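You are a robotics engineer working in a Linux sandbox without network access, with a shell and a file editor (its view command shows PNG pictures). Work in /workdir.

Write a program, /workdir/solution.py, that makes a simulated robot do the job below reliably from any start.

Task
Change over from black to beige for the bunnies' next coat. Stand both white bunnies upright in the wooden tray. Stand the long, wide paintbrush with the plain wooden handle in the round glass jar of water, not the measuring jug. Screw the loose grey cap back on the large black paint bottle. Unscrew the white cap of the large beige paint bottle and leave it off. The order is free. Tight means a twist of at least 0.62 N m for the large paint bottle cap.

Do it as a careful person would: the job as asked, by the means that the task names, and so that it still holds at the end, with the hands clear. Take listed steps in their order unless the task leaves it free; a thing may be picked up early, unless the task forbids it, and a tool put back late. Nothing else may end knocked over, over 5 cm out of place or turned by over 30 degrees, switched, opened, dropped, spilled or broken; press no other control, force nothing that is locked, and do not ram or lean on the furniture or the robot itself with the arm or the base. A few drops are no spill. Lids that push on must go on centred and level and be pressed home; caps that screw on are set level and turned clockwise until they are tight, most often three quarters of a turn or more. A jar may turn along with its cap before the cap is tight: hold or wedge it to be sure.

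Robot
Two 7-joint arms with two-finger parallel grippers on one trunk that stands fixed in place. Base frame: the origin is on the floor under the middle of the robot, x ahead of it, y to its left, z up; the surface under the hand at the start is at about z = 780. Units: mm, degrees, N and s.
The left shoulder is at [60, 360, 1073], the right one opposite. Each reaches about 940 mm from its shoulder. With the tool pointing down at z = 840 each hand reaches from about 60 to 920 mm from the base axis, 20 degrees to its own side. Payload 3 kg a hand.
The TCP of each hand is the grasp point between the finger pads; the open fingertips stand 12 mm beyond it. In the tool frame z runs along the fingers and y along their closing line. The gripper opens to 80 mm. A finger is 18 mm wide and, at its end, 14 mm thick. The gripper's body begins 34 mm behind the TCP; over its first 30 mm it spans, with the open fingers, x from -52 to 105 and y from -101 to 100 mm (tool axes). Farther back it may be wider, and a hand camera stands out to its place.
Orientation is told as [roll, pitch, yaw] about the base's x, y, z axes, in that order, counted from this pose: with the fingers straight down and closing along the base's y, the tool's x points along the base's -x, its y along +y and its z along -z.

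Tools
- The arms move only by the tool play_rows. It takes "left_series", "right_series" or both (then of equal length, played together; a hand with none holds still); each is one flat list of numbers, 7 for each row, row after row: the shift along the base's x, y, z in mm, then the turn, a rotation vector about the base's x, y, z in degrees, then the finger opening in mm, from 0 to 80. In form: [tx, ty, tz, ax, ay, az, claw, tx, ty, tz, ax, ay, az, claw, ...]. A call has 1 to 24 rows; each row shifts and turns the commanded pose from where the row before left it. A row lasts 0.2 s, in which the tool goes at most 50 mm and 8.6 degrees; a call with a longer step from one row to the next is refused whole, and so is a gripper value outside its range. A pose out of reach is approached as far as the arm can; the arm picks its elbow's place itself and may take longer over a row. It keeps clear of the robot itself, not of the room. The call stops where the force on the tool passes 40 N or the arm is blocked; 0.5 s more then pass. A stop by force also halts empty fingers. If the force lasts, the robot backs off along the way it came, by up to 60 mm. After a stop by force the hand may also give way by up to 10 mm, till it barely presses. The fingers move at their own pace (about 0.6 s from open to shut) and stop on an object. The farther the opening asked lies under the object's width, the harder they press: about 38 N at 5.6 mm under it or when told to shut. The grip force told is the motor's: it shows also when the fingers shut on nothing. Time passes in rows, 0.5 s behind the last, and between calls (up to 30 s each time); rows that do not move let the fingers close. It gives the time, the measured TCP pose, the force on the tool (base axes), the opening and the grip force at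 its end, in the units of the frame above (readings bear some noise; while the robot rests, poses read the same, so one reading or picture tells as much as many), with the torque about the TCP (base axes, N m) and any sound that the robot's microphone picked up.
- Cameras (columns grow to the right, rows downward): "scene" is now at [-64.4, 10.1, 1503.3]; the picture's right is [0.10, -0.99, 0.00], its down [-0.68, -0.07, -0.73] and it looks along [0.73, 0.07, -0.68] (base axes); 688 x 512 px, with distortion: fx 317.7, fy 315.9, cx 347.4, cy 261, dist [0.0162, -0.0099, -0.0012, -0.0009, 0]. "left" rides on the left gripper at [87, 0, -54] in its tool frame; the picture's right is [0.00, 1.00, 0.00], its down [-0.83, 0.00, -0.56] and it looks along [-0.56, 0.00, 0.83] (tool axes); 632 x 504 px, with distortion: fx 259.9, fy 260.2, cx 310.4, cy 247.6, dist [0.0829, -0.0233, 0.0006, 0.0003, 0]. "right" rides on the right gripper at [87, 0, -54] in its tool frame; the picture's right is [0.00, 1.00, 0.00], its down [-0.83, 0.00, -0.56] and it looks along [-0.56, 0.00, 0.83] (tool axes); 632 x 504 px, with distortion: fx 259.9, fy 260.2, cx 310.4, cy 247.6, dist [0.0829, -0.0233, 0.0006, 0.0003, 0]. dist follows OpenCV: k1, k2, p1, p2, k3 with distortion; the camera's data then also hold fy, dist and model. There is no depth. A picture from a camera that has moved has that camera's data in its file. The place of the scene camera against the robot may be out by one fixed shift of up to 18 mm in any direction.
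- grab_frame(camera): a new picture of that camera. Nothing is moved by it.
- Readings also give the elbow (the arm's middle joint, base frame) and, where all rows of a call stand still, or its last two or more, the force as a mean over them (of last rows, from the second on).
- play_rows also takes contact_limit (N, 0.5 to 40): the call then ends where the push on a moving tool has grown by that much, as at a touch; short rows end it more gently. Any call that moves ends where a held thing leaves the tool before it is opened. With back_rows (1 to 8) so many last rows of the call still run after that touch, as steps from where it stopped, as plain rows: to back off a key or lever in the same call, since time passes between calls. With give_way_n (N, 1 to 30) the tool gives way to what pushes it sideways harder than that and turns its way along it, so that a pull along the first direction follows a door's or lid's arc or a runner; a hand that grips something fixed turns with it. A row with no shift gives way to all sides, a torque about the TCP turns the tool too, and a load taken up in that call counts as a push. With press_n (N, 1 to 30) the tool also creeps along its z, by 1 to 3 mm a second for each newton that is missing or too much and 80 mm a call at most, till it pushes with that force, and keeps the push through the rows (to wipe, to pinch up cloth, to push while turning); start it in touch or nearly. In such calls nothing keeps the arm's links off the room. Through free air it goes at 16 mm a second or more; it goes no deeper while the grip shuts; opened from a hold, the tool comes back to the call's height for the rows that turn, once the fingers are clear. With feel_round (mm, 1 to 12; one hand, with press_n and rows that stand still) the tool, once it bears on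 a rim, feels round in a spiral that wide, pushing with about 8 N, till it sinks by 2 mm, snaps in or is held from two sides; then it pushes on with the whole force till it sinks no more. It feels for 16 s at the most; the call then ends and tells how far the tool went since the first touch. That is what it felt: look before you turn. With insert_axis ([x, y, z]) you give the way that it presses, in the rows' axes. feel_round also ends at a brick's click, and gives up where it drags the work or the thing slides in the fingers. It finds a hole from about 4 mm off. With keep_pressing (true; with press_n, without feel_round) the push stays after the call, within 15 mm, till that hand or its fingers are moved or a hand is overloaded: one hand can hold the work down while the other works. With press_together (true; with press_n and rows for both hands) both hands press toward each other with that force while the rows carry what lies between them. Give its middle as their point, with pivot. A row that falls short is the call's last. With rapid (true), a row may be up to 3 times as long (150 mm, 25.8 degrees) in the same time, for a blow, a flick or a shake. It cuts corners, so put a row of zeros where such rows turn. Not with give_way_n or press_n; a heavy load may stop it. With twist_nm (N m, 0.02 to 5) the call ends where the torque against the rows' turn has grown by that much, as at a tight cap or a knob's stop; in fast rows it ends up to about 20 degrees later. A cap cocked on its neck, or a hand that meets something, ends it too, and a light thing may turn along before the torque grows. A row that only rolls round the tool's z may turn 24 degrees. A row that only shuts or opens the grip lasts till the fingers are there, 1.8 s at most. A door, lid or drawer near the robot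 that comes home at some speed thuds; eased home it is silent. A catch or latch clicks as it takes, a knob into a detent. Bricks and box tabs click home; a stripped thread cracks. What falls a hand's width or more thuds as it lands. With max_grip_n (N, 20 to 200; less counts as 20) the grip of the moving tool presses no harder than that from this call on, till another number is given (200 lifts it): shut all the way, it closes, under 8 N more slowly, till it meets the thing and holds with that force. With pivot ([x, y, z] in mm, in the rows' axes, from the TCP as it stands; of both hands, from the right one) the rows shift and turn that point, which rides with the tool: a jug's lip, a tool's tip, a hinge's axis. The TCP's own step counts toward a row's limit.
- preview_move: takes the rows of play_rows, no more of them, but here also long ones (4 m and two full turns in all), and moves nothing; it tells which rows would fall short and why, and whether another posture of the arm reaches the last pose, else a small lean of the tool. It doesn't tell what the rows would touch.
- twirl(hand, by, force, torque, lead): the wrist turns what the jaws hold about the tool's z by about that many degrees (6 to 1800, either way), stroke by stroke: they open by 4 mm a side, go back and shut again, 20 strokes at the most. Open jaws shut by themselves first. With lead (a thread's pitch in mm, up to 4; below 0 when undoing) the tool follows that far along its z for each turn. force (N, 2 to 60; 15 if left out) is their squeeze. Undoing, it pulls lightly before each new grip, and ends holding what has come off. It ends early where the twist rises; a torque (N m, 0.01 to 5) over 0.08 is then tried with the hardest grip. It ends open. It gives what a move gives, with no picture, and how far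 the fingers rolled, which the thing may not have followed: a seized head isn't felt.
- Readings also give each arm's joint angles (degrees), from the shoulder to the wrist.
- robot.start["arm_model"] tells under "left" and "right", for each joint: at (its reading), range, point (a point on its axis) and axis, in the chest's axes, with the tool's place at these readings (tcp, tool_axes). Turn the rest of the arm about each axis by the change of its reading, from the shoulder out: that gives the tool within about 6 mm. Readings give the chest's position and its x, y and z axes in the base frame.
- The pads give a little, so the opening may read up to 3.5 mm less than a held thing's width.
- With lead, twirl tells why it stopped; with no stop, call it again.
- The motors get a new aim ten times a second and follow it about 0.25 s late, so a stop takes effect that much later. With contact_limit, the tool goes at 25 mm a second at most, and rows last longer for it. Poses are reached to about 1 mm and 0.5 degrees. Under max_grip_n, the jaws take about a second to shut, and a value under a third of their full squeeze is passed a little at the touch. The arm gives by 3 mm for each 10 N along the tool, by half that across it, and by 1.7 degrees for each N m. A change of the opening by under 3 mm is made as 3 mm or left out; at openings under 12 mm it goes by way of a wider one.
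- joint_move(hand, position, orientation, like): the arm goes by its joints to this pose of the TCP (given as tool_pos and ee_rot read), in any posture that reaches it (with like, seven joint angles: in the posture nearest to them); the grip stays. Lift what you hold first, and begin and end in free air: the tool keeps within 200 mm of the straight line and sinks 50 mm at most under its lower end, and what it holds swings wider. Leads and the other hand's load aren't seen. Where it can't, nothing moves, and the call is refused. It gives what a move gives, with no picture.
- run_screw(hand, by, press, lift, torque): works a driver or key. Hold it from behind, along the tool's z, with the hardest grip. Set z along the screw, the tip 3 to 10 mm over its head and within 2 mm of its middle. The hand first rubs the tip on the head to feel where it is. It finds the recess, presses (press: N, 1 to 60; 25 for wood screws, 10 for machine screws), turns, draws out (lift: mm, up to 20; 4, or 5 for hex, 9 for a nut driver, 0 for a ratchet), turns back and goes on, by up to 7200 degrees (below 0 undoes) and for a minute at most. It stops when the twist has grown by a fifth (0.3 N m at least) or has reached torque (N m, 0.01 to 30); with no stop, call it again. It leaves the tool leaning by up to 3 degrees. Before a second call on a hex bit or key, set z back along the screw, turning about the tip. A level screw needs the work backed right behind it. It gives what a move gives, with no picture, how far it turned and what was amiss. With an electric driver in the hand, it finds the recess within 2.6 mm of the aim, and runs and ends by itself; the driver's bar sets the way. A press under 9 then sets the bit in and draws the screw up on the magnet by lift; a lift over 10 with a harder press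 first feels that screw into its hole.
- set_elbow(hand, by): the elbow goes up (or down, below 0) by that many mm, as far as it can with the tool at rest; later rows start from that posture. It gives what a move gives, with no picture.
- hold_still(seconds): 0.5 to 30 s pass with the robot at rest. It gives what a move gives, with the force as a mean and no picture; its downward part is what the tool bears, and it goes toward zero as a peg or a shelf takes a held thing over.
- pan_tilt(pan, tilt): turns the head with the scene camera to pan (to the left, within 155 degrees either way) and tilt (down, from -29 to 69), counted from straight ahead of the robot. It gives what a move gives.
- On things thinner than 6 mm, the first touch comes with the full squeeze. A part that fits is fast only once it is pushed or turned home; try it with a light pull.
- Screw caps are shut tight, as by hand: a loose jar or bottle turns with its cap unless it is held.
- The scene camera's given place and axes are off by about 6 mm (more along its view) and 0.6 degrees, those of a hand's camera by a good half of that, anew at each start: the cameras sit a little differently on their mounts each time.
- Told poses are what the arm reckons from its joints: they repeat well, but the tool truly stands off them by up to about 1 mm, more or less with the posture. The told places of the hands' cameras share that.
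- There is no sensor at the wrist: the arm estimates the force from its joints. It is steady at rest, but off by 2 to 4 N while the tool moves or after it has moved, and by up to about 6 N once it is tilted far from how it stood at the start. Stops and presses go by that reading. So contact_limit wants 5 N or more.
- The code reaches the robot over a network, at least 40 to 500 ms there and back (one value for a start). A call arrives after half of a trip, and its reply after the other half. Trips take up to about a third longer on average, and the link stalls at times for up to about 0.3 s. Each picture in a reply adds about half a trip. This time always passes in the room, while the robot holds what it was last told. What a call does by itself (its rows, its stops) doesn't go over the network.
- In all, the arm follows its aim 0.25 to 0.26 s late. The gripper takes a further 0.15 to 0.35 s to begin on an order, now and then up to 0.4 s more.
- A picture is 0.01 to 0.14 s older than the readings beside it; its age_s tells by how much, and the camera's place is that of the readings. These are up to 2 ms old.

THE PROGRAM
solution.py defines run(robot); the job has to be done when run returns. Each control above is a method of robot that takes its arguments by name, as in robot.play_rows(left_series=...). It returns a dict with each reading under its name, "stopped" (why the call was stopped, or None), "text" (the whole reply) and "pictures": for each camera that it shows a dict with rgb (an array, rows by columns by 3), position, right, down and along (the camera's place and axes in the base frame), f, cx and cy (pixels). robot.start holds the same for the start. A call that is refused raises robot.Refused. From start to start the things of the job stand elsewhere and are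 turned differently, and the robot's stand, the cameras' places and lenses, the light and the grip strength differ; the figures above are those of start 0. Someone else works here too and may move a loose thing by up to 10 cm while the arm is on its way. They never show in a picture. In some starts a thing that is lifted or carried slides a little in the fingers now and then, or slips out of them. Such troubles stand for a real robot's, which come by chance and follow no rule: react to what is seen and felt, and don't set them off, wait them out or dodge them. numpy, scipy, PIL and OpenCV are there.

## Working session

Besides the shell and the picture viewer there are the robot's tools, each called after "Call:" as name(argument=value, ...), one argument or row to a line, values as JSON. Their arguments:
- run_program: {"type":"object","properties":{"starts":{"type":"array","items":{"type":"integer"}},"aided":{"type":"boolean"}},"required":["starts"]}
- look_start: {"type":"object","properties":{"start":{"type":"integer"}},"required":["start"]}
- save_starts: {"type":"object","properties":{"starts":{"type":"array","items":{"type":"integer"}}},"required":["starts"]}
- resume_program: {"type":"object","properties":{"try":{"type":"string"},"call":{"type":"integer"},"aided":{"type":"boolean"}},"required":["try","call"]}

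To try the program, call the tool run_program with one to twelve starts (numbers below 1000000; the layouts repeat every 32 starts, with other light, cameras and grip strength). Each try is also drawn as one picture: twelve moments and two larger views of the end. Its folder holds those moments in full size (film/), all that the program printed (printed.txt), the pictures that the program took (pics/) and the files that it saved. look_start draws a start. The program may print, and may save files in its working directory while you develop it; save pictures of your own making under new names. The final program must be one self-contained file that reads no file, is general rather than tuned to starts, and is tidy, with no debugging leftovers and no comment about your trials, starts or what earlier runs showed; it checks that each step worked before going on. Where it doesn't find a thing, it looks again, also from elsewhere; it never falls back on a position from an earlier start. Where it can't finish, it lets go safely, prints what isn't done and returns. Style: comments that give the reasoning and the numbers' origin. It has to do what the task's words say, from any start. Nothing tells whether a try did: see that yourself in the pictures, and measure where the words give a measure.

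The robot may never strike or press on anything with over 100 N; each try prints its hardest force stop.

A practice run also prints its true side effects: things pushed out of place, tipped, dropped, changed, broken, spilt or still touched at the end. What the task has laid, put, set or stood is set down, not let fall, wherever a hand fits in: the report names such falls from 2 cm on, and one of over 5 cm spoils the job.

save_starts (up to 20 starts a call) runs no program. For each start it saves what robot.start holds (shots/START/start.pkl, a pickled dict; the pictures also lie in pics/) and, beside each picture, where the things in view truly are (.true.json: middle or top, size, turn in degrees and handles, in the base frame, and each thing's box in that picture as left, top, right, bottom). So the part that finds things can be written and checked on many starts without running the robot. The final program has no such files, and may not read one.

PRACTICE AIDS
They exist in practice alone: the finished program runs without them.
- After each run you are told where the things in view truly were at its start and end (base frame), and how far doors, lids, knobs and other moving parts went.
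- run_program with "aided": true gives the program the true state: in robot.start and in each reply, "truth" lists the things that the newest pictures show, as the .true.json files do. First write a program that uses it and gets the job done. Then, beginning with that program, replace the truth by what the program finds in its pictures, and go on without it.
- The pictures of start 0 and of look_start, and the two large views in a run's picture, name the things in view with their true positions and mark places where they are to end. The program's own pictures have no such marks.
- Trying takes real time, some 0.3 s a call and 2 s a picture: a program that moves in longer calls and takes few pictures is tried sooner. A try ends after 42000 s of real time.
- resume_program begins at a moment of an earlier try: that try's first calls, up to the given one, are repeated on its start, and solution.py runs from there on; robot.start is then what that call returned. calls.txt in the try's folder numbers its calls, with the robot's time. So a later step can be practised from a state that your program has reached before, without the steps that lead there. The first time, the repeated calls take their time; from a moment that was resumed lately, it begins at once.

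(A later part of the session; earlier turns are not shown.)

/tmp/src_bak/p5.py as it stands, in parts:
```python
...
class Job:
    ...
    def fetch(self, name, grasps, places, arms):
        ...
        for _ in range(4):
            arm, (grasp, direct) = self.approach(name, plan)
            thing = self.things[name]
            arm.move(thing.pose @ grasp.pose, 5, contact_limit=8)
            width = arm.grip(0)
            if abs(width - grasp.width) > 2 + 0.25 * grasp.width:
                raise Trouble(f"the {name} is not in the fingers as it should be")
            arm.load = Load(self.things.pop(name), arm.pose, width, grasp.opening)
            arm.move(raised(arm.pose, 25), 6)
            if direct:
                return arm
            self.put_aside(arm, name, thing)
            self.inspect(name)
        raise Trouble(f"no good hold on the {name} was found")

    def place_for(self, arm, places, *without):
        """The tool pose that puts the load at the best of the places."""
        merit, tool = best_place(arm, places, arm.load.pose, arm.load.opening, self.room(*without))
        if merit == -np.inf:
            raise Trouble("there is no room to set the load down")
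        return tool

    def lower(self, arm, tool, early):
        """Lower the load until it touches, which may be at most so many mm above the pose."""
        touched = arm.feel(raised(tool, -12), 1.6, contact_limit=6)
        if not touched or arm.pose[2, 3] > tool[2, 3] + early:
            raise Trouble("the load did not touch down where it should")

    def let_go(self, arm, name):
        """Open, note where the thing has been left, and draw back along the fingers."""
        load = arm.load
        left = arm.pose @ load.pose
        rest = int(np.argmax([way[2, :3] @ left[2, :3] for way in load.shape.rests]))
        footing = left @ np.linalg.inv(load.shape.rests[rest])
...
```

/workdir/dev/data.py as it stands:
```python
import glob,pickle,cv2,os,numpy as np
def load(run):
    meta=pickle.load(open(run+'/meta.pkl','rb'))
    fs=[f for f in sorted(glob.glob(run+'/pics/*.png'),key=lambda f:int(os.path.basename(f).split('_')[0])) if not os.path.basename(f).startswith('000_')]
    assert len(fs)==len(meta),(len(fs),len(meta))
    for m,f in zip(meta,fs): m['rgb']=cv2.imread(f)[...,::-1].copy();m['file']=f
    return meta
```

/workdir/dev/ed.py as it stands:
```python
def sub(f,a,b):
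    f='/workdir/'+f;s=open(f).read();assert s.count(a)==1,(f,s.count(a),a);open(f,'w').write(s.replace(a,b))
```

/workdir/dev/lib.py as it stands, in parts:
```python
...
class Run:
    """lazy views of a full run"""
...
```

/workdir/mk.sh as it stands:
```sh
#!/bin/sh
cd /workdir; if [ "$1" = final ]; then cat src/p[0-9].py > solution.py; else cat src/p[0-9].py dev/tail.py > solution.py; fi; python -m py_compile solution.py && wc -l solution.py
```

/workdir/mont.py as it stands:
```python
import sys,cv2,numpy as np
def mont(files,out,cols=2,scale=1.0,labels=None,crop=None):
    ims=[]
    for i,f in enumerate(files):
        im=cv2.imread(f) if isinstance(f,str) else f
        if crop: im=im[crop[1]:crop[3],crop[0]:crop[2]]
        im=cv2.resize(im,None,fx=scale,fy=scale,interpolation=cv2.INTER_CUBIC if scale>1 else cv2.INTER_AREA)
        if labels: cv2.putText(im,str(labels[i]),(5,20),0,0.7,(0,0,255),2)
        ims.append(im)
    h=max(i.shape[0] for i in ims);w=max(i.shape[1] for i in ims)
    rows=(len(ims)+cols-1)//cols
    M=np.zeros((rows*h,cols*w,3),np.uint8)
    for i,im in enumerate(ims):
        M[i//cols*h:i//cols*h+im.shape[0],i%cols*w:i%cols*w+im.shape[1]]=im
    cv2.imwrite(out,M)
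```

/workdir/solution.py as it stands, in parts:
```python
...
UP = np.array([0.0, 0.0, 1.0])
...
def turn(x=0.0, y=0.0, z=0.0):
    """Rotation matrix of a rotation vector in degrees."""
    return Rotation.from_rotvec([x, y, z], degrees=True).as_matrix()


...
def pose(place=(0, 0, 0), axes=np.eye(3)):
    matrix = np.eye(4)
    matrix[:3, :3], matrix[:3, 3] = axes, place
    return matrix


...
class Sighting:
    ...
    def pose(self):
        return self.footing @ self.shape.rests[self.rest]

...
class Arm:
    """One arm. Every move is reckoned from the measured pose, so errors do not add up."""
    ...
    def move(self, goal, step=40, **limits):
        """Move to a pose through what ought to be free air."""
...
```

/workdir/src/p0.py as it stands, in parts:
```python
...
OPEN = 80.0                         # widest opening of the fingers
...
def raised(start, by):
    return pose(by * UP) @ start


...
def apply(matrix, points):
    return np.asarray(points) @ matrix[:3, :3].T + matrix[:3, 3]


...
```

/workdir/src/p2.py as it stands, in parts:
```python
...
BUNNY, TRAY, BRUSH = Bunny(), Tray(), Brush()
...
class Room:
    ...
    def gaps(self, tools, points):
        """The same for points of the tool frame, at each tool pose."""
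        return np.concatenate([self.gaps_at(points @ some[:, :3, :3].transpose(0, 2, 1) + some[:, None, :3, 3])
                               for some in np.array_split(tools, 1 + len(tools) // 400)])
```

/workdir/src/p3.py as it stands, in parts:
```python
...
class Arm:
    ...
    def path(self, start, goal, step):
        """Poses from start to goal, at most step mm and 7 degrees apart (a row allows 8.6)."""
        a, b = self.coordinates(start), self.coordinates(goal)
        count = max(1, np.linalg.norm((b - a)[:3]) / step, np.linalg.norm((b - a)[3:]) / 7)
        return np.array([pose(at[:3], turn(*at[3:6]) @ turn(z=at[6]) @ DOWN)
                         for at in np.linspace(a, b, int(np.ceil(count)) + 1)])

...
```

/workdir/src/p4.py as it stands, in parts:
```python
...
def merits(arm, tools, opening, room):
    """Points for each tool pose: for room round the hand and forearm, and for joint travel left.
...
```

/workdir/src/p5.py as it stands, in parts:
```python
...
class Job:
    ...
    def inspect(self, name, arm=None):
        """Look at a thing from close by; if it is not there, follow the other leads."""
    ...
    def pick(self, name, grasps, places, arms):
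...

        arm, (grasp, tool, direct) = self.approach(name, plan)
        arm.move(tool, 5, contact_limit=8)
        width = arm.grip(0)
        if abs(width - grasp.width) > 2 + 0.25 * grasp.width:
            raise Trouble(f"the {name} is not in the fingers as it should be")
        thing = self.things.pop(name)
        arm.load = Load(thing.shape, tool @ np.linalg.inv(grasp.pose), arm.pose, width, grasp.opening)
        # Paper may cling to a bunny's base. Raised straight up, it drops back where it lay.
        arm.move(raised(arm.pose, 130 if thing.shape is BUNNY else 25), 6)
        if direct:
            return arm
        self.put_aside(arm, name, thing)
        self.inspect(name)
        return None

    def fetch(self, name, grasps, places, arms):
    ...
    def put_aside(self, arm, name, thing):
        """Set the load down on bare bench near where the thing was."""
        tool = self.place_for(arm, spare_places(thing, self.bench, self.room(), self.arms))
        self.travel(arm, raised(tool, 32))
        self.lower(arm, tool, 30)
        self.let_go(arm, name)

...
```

```bash
cd /workdir && sed -n 58,72p runs/031_start197/calls.txt | cut -c1-150; grep -n "grip left\|TRUE bunny\|TROUBLE\|at left.* 857 " runs/031_start229/log.txt | head -20; sed -n 58,72p runs/031_start229/calls.txt | cut -c1-100; python - <<'E'
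import sys; sys.path.insert(0,'dev')
from lib import *
R=Run('031_start197')
ims=[cv2.resize(R[i].rgb[...,::-1],None,fx=1,fy=1) for i in (12,17,18,19)]
cv2.imwrite('v/a.png',np.vstack([np.hstack(ims[:2]),np.hstack(ims[2:])]))
E
```

```text
58 147.3 s play_rows
59 149.1 s play_rows
60 151.2 s play_rows
61 152.6 s play_rows
62 154.7 s play_rows
63 156.1 s play_rows
64 163.5 s play_rows
65 167.0 s play_rows
66 168.4 s joint_move
67 169.8 s joint_move
68 175.4 s play_rows
69 175.6 s grab_frame
70 177.7 s play_rows
71 182.2 s play_rows
72 183.4 s play_rows
1:   0.0       TRUE bunny figurine 517 264 810 yaw -72.0 tilt 0
2:   0.0       TRUE bunny figurine 672 135 792 yaw -52.0 tilt 103
34: 118.1   at left 523 250 857 27 12 -0 -66 q 28 19 -9 126 -22 58 -31
37: 124.0   grip left 25.4 F 44.2 T 0.02
38: 129.4       TRUE bunny figurine 517 263 940 yaw -72.0 tilt 0
39: 129.4       TRUE bunny figurine 632 163 792 yaw -51.0 tilt 104
40: 132.7       TRUE bunny figurine 355 365 880 yaw -6.0 tilt 0
41: 132.7       TRUE bunny figurine 518 241 793 yaw -46.0 tilt 103
42: 135.7       TRUE bunny figurine 355 365 865 yaw -6.0 tilt 0
46: 138.1       TRUE bunny figurine 355 365 842 yaw -6.0 tilt 0
47: 142.6       TRUE bunny figurine 356 364 815 yaw -6.0 tilt 1
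64: 199.0 TROUBLE the second bunny was not found
95: 325.7       TRUE bunny figurine 516 237 793 yaw -34.0 tilt 102
96: 325.7   grip left 48.9 F 43.2 T -0.12
97: 331.1       TRUE bunny figurine 516 237 922 yaw -34.0 tilt 102
99: 336.6       TRUE bunny figurine 423 238 878 yaw -178.0 tilt 25
100: 338.7       TRUE bunny figurine 422 238 850 yaw -178.0 tilt 25
102: 344.3       TRUE bunny figurine 422 238 815 yaw -178.0 tilt 25
105: 346.1       TRUE bunny figurine 431 226 810 yaw -157.0 tilt 1
112: 375.4   at left 467 245 857 -14 27 0 28 q 15 14 -5 135 22 58 21
58 146.2 s play_rows
59 148.0 s play_rows
60 150.1 s play_rows
61 151.5 s play_rows
62 153.5 s play_rows
63 155.0 s play_rows
64 162.4 s play_rows
65 165.8 s play_rows
66 167.2 s joint_move
67 168.6 s joint_move
68 174.2 s play_rows
69 174.3 s grab_frame
70 176.4 s play_rows
71 180.8 s play_rows
72 182.0 s play_rows
```

View /workdir/v/a.png

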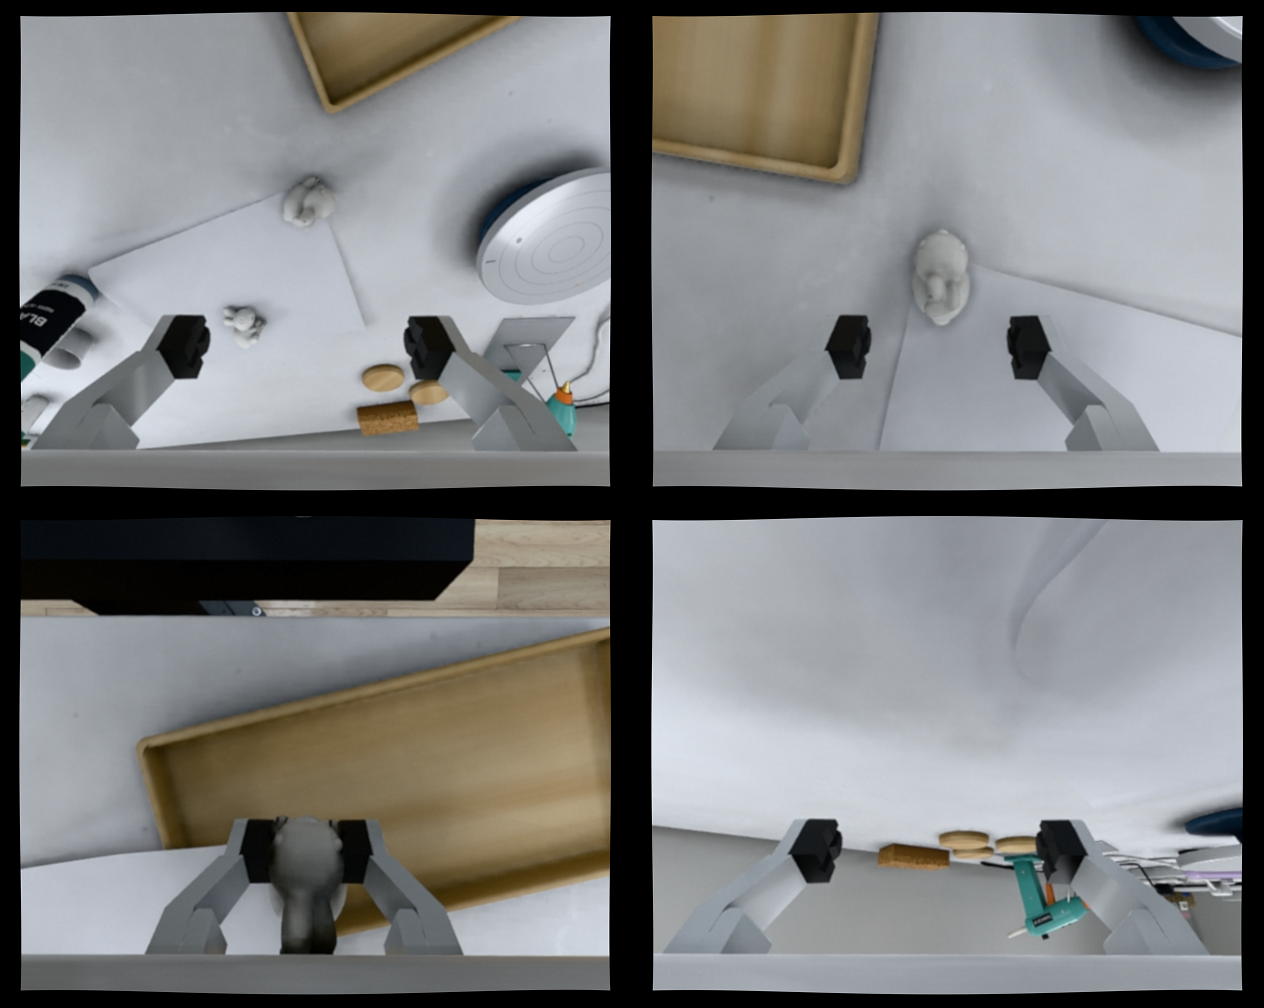

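```bash
cd /workdir && grep -E " 12[0-9]\.| 13[0-1]\." runs/031_start197/calls.txt; echo; grep -E " 12[0-9]\." runs/031_start229/calls.txt; echo; grep -E " 11[4-9]\." runs/030_start165/calls.txt; echo; grep "grip left" runs/027_start133/log.txt | head -1;  head -3 runs/028_start133/calls.txt;  grep -E " 1[12][0-9]\." runs/027_start133/calls.txt; tail -40 runs/029_start133/solution.py
```

```text
48 122.5 s play_rows
49 124.5 s play_rows
50 130.0 s play_rows

48 122.2 s play_rows
49 124.0 s play_rows
50 129.4 s play_rows

45 114.8 s play_rows
46 116.6 s play_rows
47 118.6 s play_rows
48 119.8 s play_rows

 122.0   grip left 25.4 F 45.0 T 0.05
1 2.6 s play_rows
2 3.9 s joint_move
3 7.0 s play_rows
46 110.3 s play_rows
47 116.1 s play_rows
48 116.2 s grab_frame
49 120.1 s play_rows
50 122.0 s play_rows
51 124.0 s play_rows
52 125.6 s play_rows
53 128.8 s play_rows
             "taking the white cap off the beige bottle": job.open_beige,
             "standing the brush in the jar": job.stand_brush}
    queue, undone, tries, lost = list(steps), [], dict.fromkeys(steps, 0), True
    while queue:
        title = queue.pop(0)
        try:
            if lost:
                job.survey()
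            lost = False
            if steps[title]():
                continue
            queue.append(title)     # it counts as done only once a fresh look has shown that
        except (Trouble, robot.Refused) as trouble:
            print(f"While {title}: {trouble}.")
            queue.insert(0, title)
            lost = True
        tries[title] += 1
        if tries[title] == TRIES:
            queue.remove(title)
            undone.append(title)
    with suppress(Trouble, robot.Refused):
        job.clear_hands()
    print("Not done: " + "; ".join(undone) + "." if undone else "All done.")

def run(robot):
    a=Arm(robot,'left');a.claw=0
    def rep(tag):
        r=robot.grab_frame(camera='left');o=[]
        for t in r['truth']:
            if 'upper' in t['name']: o.append((t['own_corners'][0],t['top_z']))
        print(tag,a.pose[:3,3].round(),*o)
    P=a.pose;c=np.array([517,263,780.])
    def at(h,*rv): return pose(c+h*UP,turn(*rv))@pose(-c)@P
    a.move(at(25),6);rep('up')
    for rv in((0,0,40),(0,0,-40),(-25,0,0),(25,0,0),(0,25,0),(0,-25,0),(0,0,0)):
        a.move(at(35,*rv),6);rep(rv)
    a.play([[0,0,40,0,0,0],[0,0,-40,0,0,0]]*3);rep('bob')
    a.play([[30,0,0,0,0,0],[-30,0,0,0,0,0]]*3);rep('shake')
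    for h in(60,70,80,90,100,120,150,180):
        a.move(at(h),6);rep(h)
```

```bash
cd /workdir && cat > dev/paper2.py <<'E'

def run(robot):
    a=Arm(robot,'left');a.claw=0
    robot.grab_frame(camera='left')
    def rep(tag):
        o=[(t['own_corners'][0],t['centre']) for t in a.readings['truth'] if 'upper' in t['name']]
        print(tag,*o);return o and o[0][0][2]<786
    P=a.pose;c=np.array([517,263,780.])
    def at(h,*rv): return pose(c+h*UP,turn(*rv))@pose(-c)@P
    for s in SEQ:
        a.move(at(*s),6)
        if rep(s): break
E
cat > dev/mkp.sh <<'E'
cd /workdir; (cat src/p[0-9].py; echo "SEQ=$1"; cat dev/paper2.py) > solution.py
E
sh dev/mkp.sh "[(20,0,0,0)]+[(20,0,0,z) for z in (-10,-20,-30,-40,-50,0,10,20,30,40,50,0,-50,50,0)]"
```

```text
(no output)
```

Call:
resume_program(
  try="031_start197",
  call=49,
  aided=true,
)

```text
start 197: the program ran to its end; ended at 131 s after 5 calls; force stops 0; side effects: bunny is still touched; picture: runs/032_start197/film.png
truly, at the start (base frame, mm): bunny figurine middle [517.0, 263.0, 810.0], turned -72.0 degrees; wooden tray top [339.0, 423.0, 785.0], turned 103.0 degrees; bunny figurine middle [672.0, 135.0, 792.0], turned -52.0 degrees; wide flat paintbrush middle [535.0, -256.0, 785.0], turned 82.0 degrees; rinse jar middle [302.0, -138.0, 828.0], turned -124.0 degrees; large paint bottle middle [577.0, -48.0, 851.0], turned -113.0 degrees; large paint bottle middle [298.0, -11.0, 851.0], turned 110.0 degrees; paint cup middle [645.0, -195.0, 798.0], turned -90.0 degrees; paint cup middle [625.0, -270.0, 798.0], turned -90.0 degrees; large paint bottle cap middle [420.0, -150.0, 792.0], turned -90.0 degrees; banding wheel plate middle [600.0, 495.0, 820.0], turned to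 0.0 degrees (shut 0.0, open 360.0); large paint bottle cap middle [298.0, -11.0, 919.0], turned 110.0 degrees; paint cup middle [663.0, -118.0, 798.0], turned -90.0 degrees; banding wheel middle [600.0, 495.0, 797.0], turned -90.0 degrees; small paint bottle cap middle [810.0, -315.0, 865.0], turned -76.0 degrees; upper palette sheet middle [637.0, 143.0, 781.0], its own corners [[501.0, 270.0, 780.0], [552.0, -10.0, 787.0], [764.0, 14.0, 785.0], [728.0, 304.0, 792.0]], 100% lying open
truly, at the end (base frame, mm): bunny figurine middle [518.0, 263.0, 830.0], turned -101.0 degrees; wooden tray top [339.0, 423.0, 785.0], turned 103.0 degrees; bunny figurine middle [669.0, 137.0, 792.0], turned -52.0 degrees; wide flat paintbrush middle [535.0, -256.0, 785.0], turned 82.0 degrees; rinse jar middle [302.0, -138.0, 828.0], turned -124.0 degrees; large paint bottle middle [577.0, -48.0, 851.0], turned -113.0 degrees; large paint bottle middle [298.0, -11.0, 851.0], turned 110.0 degrees; lower palette sheet middle [625.0, 142.0, 780.0], its own corners [[504.0, 279.0, 782.0], [515.0, 14.0, 781.0], [739.0, 11.0, 780.0], [734.0, 291.0, 785.0]], 100% lying open; upper palette sheet middle [635.0, 146.0, 782.0], its own corners [[502.0, 276.0, 783.0], [546.0, -5.0, 786.0], [759.0, 14.0, 785.0], [729.0, 304.0, 791.0]], 100% lying open; banding wheel plate middle [600.0, 495.0, 820.0], turned to 0.0 degrees (shut 0.0, open 360.0); banding wheel middle [600.0, 495.0, 797.0], turned -90.0 degrees; wooden tray middle [339.0, 423.0, 791.0], turned 103.0 degrees; cleaning rag middle [583.0, -587.0, 781.0], its own corners [[491.0, -508.0, 781.0], [503.0, -675.0, 781.0], [670.0, -664.0, 783.0], [658.0, -498.0, 781.0]], 100% lying open; large paint bottle cap middle [298.0, -11.0, 919.0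], turned 110.0 degrees; fine paintbrush middle [753.0, -529.0, 862.0], turned 153.0 degrees; small flat paintbrush middle [772.0, -549.0, 866.0], turned -98.0 degrees
truly, parts that move: banding wheel plate turns from 0 (shut) to 360 (open) degrees: 0 at the start, 0 to 0 on the way, 0 at the end; craft dryer switch slides from 0 (shut) to 12 (open) mm: 0 at the start, 0 to 0 on the way, 0 at the end
(20, 0, 0, 0) ([501.0, 270.0, 800.0], [636.0, 143.0, 785.0])
(20, 0, 0, -10) ([501.0, 272.0, 800.0], [636.0, 144.0, 785.0])
(20, 0, 0, -20) ([502.0, 275.0, 800.0], [635.0, 145.0, 784.0])
(20, 0, 0, -30) ([502.0, 276.0, 783.0], [635.0, 146.0, 782.0])
```

Call:
resume_program(
  try="031_start229",
  call=49,
  aided=true,
)

```text
start 229: the program ran to its end; ended at 130 s after 5 calls; force stops 0; side effects: bunny is still touched; picture: runs/033_start229/film.png
truly, at the start (base frame, mm): bunny figurine middle [517.0, 264.0, 810.0], turned -72.0 degrees; wooden tray top [339.0, 423.0, 785.0], turned 103.0 degrees; bunny figurine middle [672.0, 135.0, 792.0], turned -52.0 degrees; wide flat paintbrush middle [535.0, -256.0, 785.0], turned 82.0 degrees; rinse jar middle [302.0, -138.0, 828.0], turned -124.0 degrees; large paint bottle middle [577.0, -48.0, 851.0], turned -112.0 degrees; large paint bottle middle [298.0, -11.0, 851.0], turned 110.0 degrees; paint cup middle [625.0, -270.0, 798.0], turned -90.0 degrees; small paint bottle cap middle [810.0, -315.0, 865.0], turned -76.0 degrees; paint cup middle [645.0, -195.0, 798.0], turned -90.0 degrees; small paint bottle cap middle [818.0, -383.0, 865.0], turned -91.0 degrees; paint cup middle [663.0, -118.0, 798.0], turned -90.0 degrees; large paint bottle cap middle [298.0, -11.0,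 919.0], turned 110.0 degrees; small paint bottle middle [810.0, -315.0, 823.0], turned -76.0 degrees; small paint bottle cap middle [810.0, -451.0, 865.0], turned -106.0 degrees; wooden stir stick middle [725.0, -350.0, 781.0], turned -86.0 degrees
truly, at the end (base frame, mm): bunny figurine middle [517.0, 264.0, 830.0], turned -103.0 degrees; wooden tray top [339.0, 423.0, 785.0], turned 103.0 degrees; bunny figurine middle [670.0, 137.0, 792.0], turned -52.0 degrees; wide flat paintbrush middle [535.0, -256.0, 785.0], turned 82.0 degrees; rinse jar middle [302.0, -138.0, 828.0], turned -124.0 degrees; large paint bottle middle [577.0, -48.0, 851.0], turned -112.0 degrees; large paint bottle middle [298.0, -11.0, 851.0], turned 110.0 degrees; lower palette sheet middle [625.0, 142.0, 780.0], its own corners [[504.0, 278.0, 782.0], [515.0, 14.0, 781.0], [739.0, 11.0, 780.0], [734.0, 291.0, 785.0]], 100% lying open; upper palette sheet middle [635.0, 146.0, 782.0], its own corners [[502.0, 276.0, 783.0], [546.0, -5.0, 786.0], [759.0, 14.0, 785.0], [729.0, 304.0, 791.0]], 100% lying open; banding wheel plate middle [600.0, 495.0, 820.0], turned to 0.0 degrees (shut 0.0, open 360.0); wooden tray middle [339.0, 423.0, 791.0], turned 103.0 degrees; banding wheel middle [600.0, 495.0, 797.0], turned -90.0 degrees; cleaning rag middle [583.0, -587.0, 781.0], its own corners [[491.0, -508.0, 781.0], [503.0, -675.0, 781.0], [670.0, -664.0, 783.0], [658.0, -497.0, 781.0]], 100% lying open; large paint bottle cap middle [298.0, -11.0, 919.0], turned 110.0 degrees; fine paintbrush middle [753.0, -529.0, 862.0], turned 153.0 degrees; small flat paintbrush middle [772.0, -549.0, 866.0], turned -98.0 degrees
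truly, parts that move: banding wheel plate turns from 0 (shut) to 360 (open) degrees: 0 at the start, 0 to 0 on the way, 0 at the end; craft dryer switch slides from 0 (shut) to 12 (open) mm: 0 at the start, 0 to 0 on the way, 0 at the end
(20, 0, 0, 0) ([501.0, 270.0, 800.0], [637.0, 143.0, 785.0])
(20, 0, 0, -10) ([501.0, 273.0, 801.0], [635.0, 145.0, 785.0])
(20, 0, 0, -20) ([503.0, 275.0, 800.0], [635.0, 146.0, 783.0])
(20, 0, 0, -30) ([502.0, 276.0, 783.0], [635.0, 146.0, 782.0])
```

```bash
cd /workdir && sh dev/mkp.sh "[(25,0,0,0)]+[(25,0,0,z) for z in (45,-45,0)]"
```

```text
(no output)
```

Call:
resume_program(
  try="031_start197",
  call=49,
  aided=true,
)

```text
start 197: the program ran to its end; ended at 134 s after 4 calls; force stops 0; side effects: bunny is still touched; picture: runs/034_start197/film.png
truly, at the start (base frame, mm): bunny figurine middle [517.0, 263.0, 810.0], turned -72.0 degrees; wooden tray top [339.0, 423.0, 785.0], turned 103.0 degrees; bunny figurine middle [672.0, 135.0, 792.0], turned -52.0 degrees; wide flat paintbrush middle [535.0, -256.0, 785.0], turned 82.0 degrees; rinse jar middle [302.0, -138.0, 828.0], turned -124.0 degrees; large paint bottle middle [577.0, -48.0, 851.0], turned -113.0 degrees; large paint bottle middle [298.0, -11.0, 851.0], turned 110.0 degrees; paint cup middle [645.0, -195.0, 798.0], turned -90.0 degrees; paint cup middle [625.0, -270.0, 798.0], turned -90.0 degrees; large paint bottle cap middle [420.0, -150.0, 792.0], turned -90.0 degrees; banding wheel plate middle [600.0, 495.0, 820.0], turned to 0.0 degrees (shut 0.0, open 360.0); large paint bottle cap middle [298.0, -11.0, 919.0], turned 110.0 degrees; paint cup middle [663.0, -118.0, 798.0], turned -90.0 degrees; banding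 wheel middle [600.0, 495.0, 797.0], turned -90.0 degrees; small paint bottle cap middle [810.0, -315.0, 865.0], turned -76.0 degrees; upper palette sheet middle [637.0, 143.0, 781.0], its own corners [[501.0, 270.0, 780.0], [552.0, -10.0, 787.0], [764.0, 14.0, 785.0], [728.0, 304.0, 792.0]], 100% lying open
truly, at the end (base frame, mm): bunny figurine middle [518.0, 263.0, 834.0], turned -117.0 degrees; wooden tray top [339.0, 423.0, 785.0], turned 103.0 degrees; bunny figurine middle [671.0, 136.0, 792.0], turned -51.0 degrees; wide flat paintbrush middle [535.0, -256.0, 785.0], turned 82.0 degrees; rinse jar middle [302.0, -138.0, 828.0], turned -124.0 degrees; large paint bottle middle [577.0, -48.0, 851.0], turned -113.0 degrees; large paint bottle middle [298.0, -11.0, 851.0], turned 110.0 degrees; lower palette sheet middle [626.0, 140.0, 780.0], its own corners [[503.0, 274.0, 783.0], [519.0, 10.0, 781.0], [742.0, 11.0, 780.0], [732.0, 291.0, 785.0]], 100% lying open; upper palette sheet middle [636.0, 142.0, 781.0], its own corners [[496.0, 264.0, 780.0], [556.0, -14.0, 786.0], [767.0, 17.0, 785.0], [722.0, 306.0, 792.0]], 100% lying open; banding wheel plate middle [600.0, 495.0, 820.0], turned to 0.0 degrees (shut 0.0, open 360.0); banding wheel middle [600.0, 495.0, 797.0], turned -90.0 degrees; wooden tray middle [339.0, 423.0, 791.0], turned 103.0 degrees; cleaning rag middle [583.0, -587.0, 781.0], its own corners [[491.0, -508.0, 781.0], [503.0, -675.0, 781.0], [670.0, -664.0, 783.0], [658.0, -498.0, 781.0]], 100% lying open; large paint bottle cap middle [298.0, -11.0, 919.0], turned 110.0 degrees; fine paintbrush middle [753.0, -529.0, 862.0], turned 153.0 degrees; small flat paintbrush middle [772.0, -549.0, 866.0], turned -98.0 degrees
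truly, parts that move: banding wheel plate turns from 0 (shut) to 360 (open) degrees: 0 at the start, 0 to 0 on the way, 0 at the end
(25, 0, 0, 0) ([501.0, 270.0, 805.0], [636.0, 144.0, 786.0])
(25, 0, 0, 45) ([504.0, 258.0, 804.0], [636.0, 142.0, 782.0])
(25, 0, 0, -45) ([496.0, 264.0, 780.0], [636.0, 142.0, 781.0])
```

Call:
resume_program(
  try="031_start229",
  call=49,
  aided=true,
)

```text
start 229: the program ran to its end; ended at 133 s after 4 calls; force stops 0; side effects: bunny is still touched; picture: runs/035_start229/film.png
truly, at the start (base frame, mm): bunny figurine middle [517.0, 264.0, 810.0], turned -72.0 degrees; wooden tray top [339.0, 423.0, 785.0], turned 103.0 degrees; bunny figurine middle [672.0, 135.0, 792.0], turned -52.0 degrees; wide flat paintbrush middle [535.0, -256.0, 785.0], turned 82.0 degrees; rinse jar middle [302.0, -138.0, 828.0], turned -124.0 degrees; large paint bottle middle [577.0, -48.0, 851.0], turned -112.0 degrees; large paint bottle middle [298.0, -11.0, 851.0], turned 110.0 degrees; paint cup middle [625.0, -270.0, 798.0], turned -90.0 degrees; small paint bottle cap middle [810.0, -315.0, 865.0], turned -76.0 degrees; paint cup middle [645.0, -195.0, 798.0], turned -90.0 degrees; small paint bottle cap middle [818.0, -383.0, 865.0], turned -91.0 degrees; paint cup middle [663.0, -118.0, 798.0], turned -90.0 degrees; large paint bottle cap middle [298.0, -11.0, 919.0], turned 110.0 degrees; small paint bottle middle [810.0, -315.0, 823.0], turned -76.0 degrees; small paint bottle cap middle [810.0, -451.0, 865.0], turned -106.0 degrees; wooden stir stick middle [725.0, -350.0, 781.0], turned -86.0 degrees
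truly, at the end (base frame, mm): bunny figurine middle [518.0, 264.0, 836.0], turned -117.0 degrees; wooden tray top [339.0, 423.0, 785.0], turned 103.0 degrees; bunny figurine middle [671.0, 136.0, 792.0], turned -51.0 degrees; wide flat paintbrush middle [535.0, -256.0, 785.0], turned 82.0 degrees; rinse jar middle [302.0, -138.0, 828.0], turned -124.0 degrees; large paint bottle middle [577.0, -48.0, 851.0], turned -112.0 degrees; large paint bottle middle [298.0, -11.0, 851.0], turned 110.0 degrees; lower palette sheet middle [626.0, 141.0, 780.0], its own corners [[504.0, 276.0, 782.0], [518.0, 11.0, 781.0], [742.0, 10.0, 780.0], [734.0, 291.0, 785.0]], 100% lying open; upper palette sheet middle [636.0, 143.0, 781.0], its own corners [[499.0, 268.0, 781.0], [553.0, -11.0, 786.0], [765.0, 16.0, 785.0], [725.0, 305.0, 791.0]], 100% lying open; banding wheel plate middle [600.0, 495.0, 820.0], turned to 0.0 degrees (shut 0.0, open 360.0); banding wheel middle [600.0, 495.0, 797.0], turned -90.0 degrees; wooden tray middle [339.0, 423.0, 791.0], turned 103.0 degrees; cleaning rag middle [583.0, -587.0, 781.0], its own corners [[491.0, -508.0, 781.0], [503.0, -675.0, 781.0], [670.0, -664.0, 783.0], [658.0, -497.0, 781.0]], 100% lying open; large paint bottle cap middle [298.0, -11.0, 919.0], turned 110.0 degrees; fine paintbrush middle [753.0, -529.0, 862.0], turned 153.0 degrees; small flat paintbrush middle [772.0, -549.0, 866.0], turned -98.0 degrees
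truly, parts that move: banding wheel plate turns from 0 (shut) to 360 (open) degrees: 0 at the start, 0 to 0 on the way, 0 at the end
(25, 0, 0, 0) ([501.0, 270.0, 805.0], [636.0, 144.0, 786.0])
(25, 0, 0, 45) ([503.0, 259.0, 806.0], [636.0, 142.0, 782.0])
(25, 0, 0, -45) ([499.0, 268.0, 781.0], [636.0, 143.0, 781.0])
```

```bash
cd /workdir && cat dev/ed.py && python - <<'E'
import sys; sys.path.insert(0,'dev')
from ed import sub
sub('src/p5.py','''        # Paper may cling to a bunny's base. Raised straight up, it drops back where it lay.
        arm.move(raised(arm.pose, 130 if thing.shape is BUNNY else 25), 6)
        if direct:
            return arm
        self.put_aside(arm, name, thing)
        self.inspect(name)
        return None
''','''        arm.move(raised(arm.pose, 25), 6)
        if thing.shape is BUNNY:
            self.shed_paper(arm)
        if direct:
            return arm
        self.put_aside(arm, name, thing)
        self.inspect(name)
        return None

    def shed_paper(self, arm):
        """Twist a bunny both ways just above the bench, as far as there is room.

        A corner of the sheet that it stood on may be caught in its base. The sheet
        follows a lift or a pull, but not a twist of 30 degrees or more.
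        """
        room, start = self.room(), arm.pose
        middle = apply(start @ arm.load.pose, 25 * UP)
        for sense in (-1, 1):
            for angle in (45, 30, 15):
                goal = pose(middle, turn(z=sense * angle)) @ pose(-middle) @ start
                path = arm.path(arm.pose, goal, 6)
                if room.gaps(path, arm.points).all() and merits(arm, path, OPEN, room).min() > -np.inf:
                    arm.move(goal, 6)
                    break
''')
E
./mk.sh
```

```text
def sub(f,a,b):
    f='/workdir/'+f;s=open(f).read();assert s.count(a)==1,(f,s.count(a),a);open(f,'w').write(s.replace(a,b))
1748 solution.py
```

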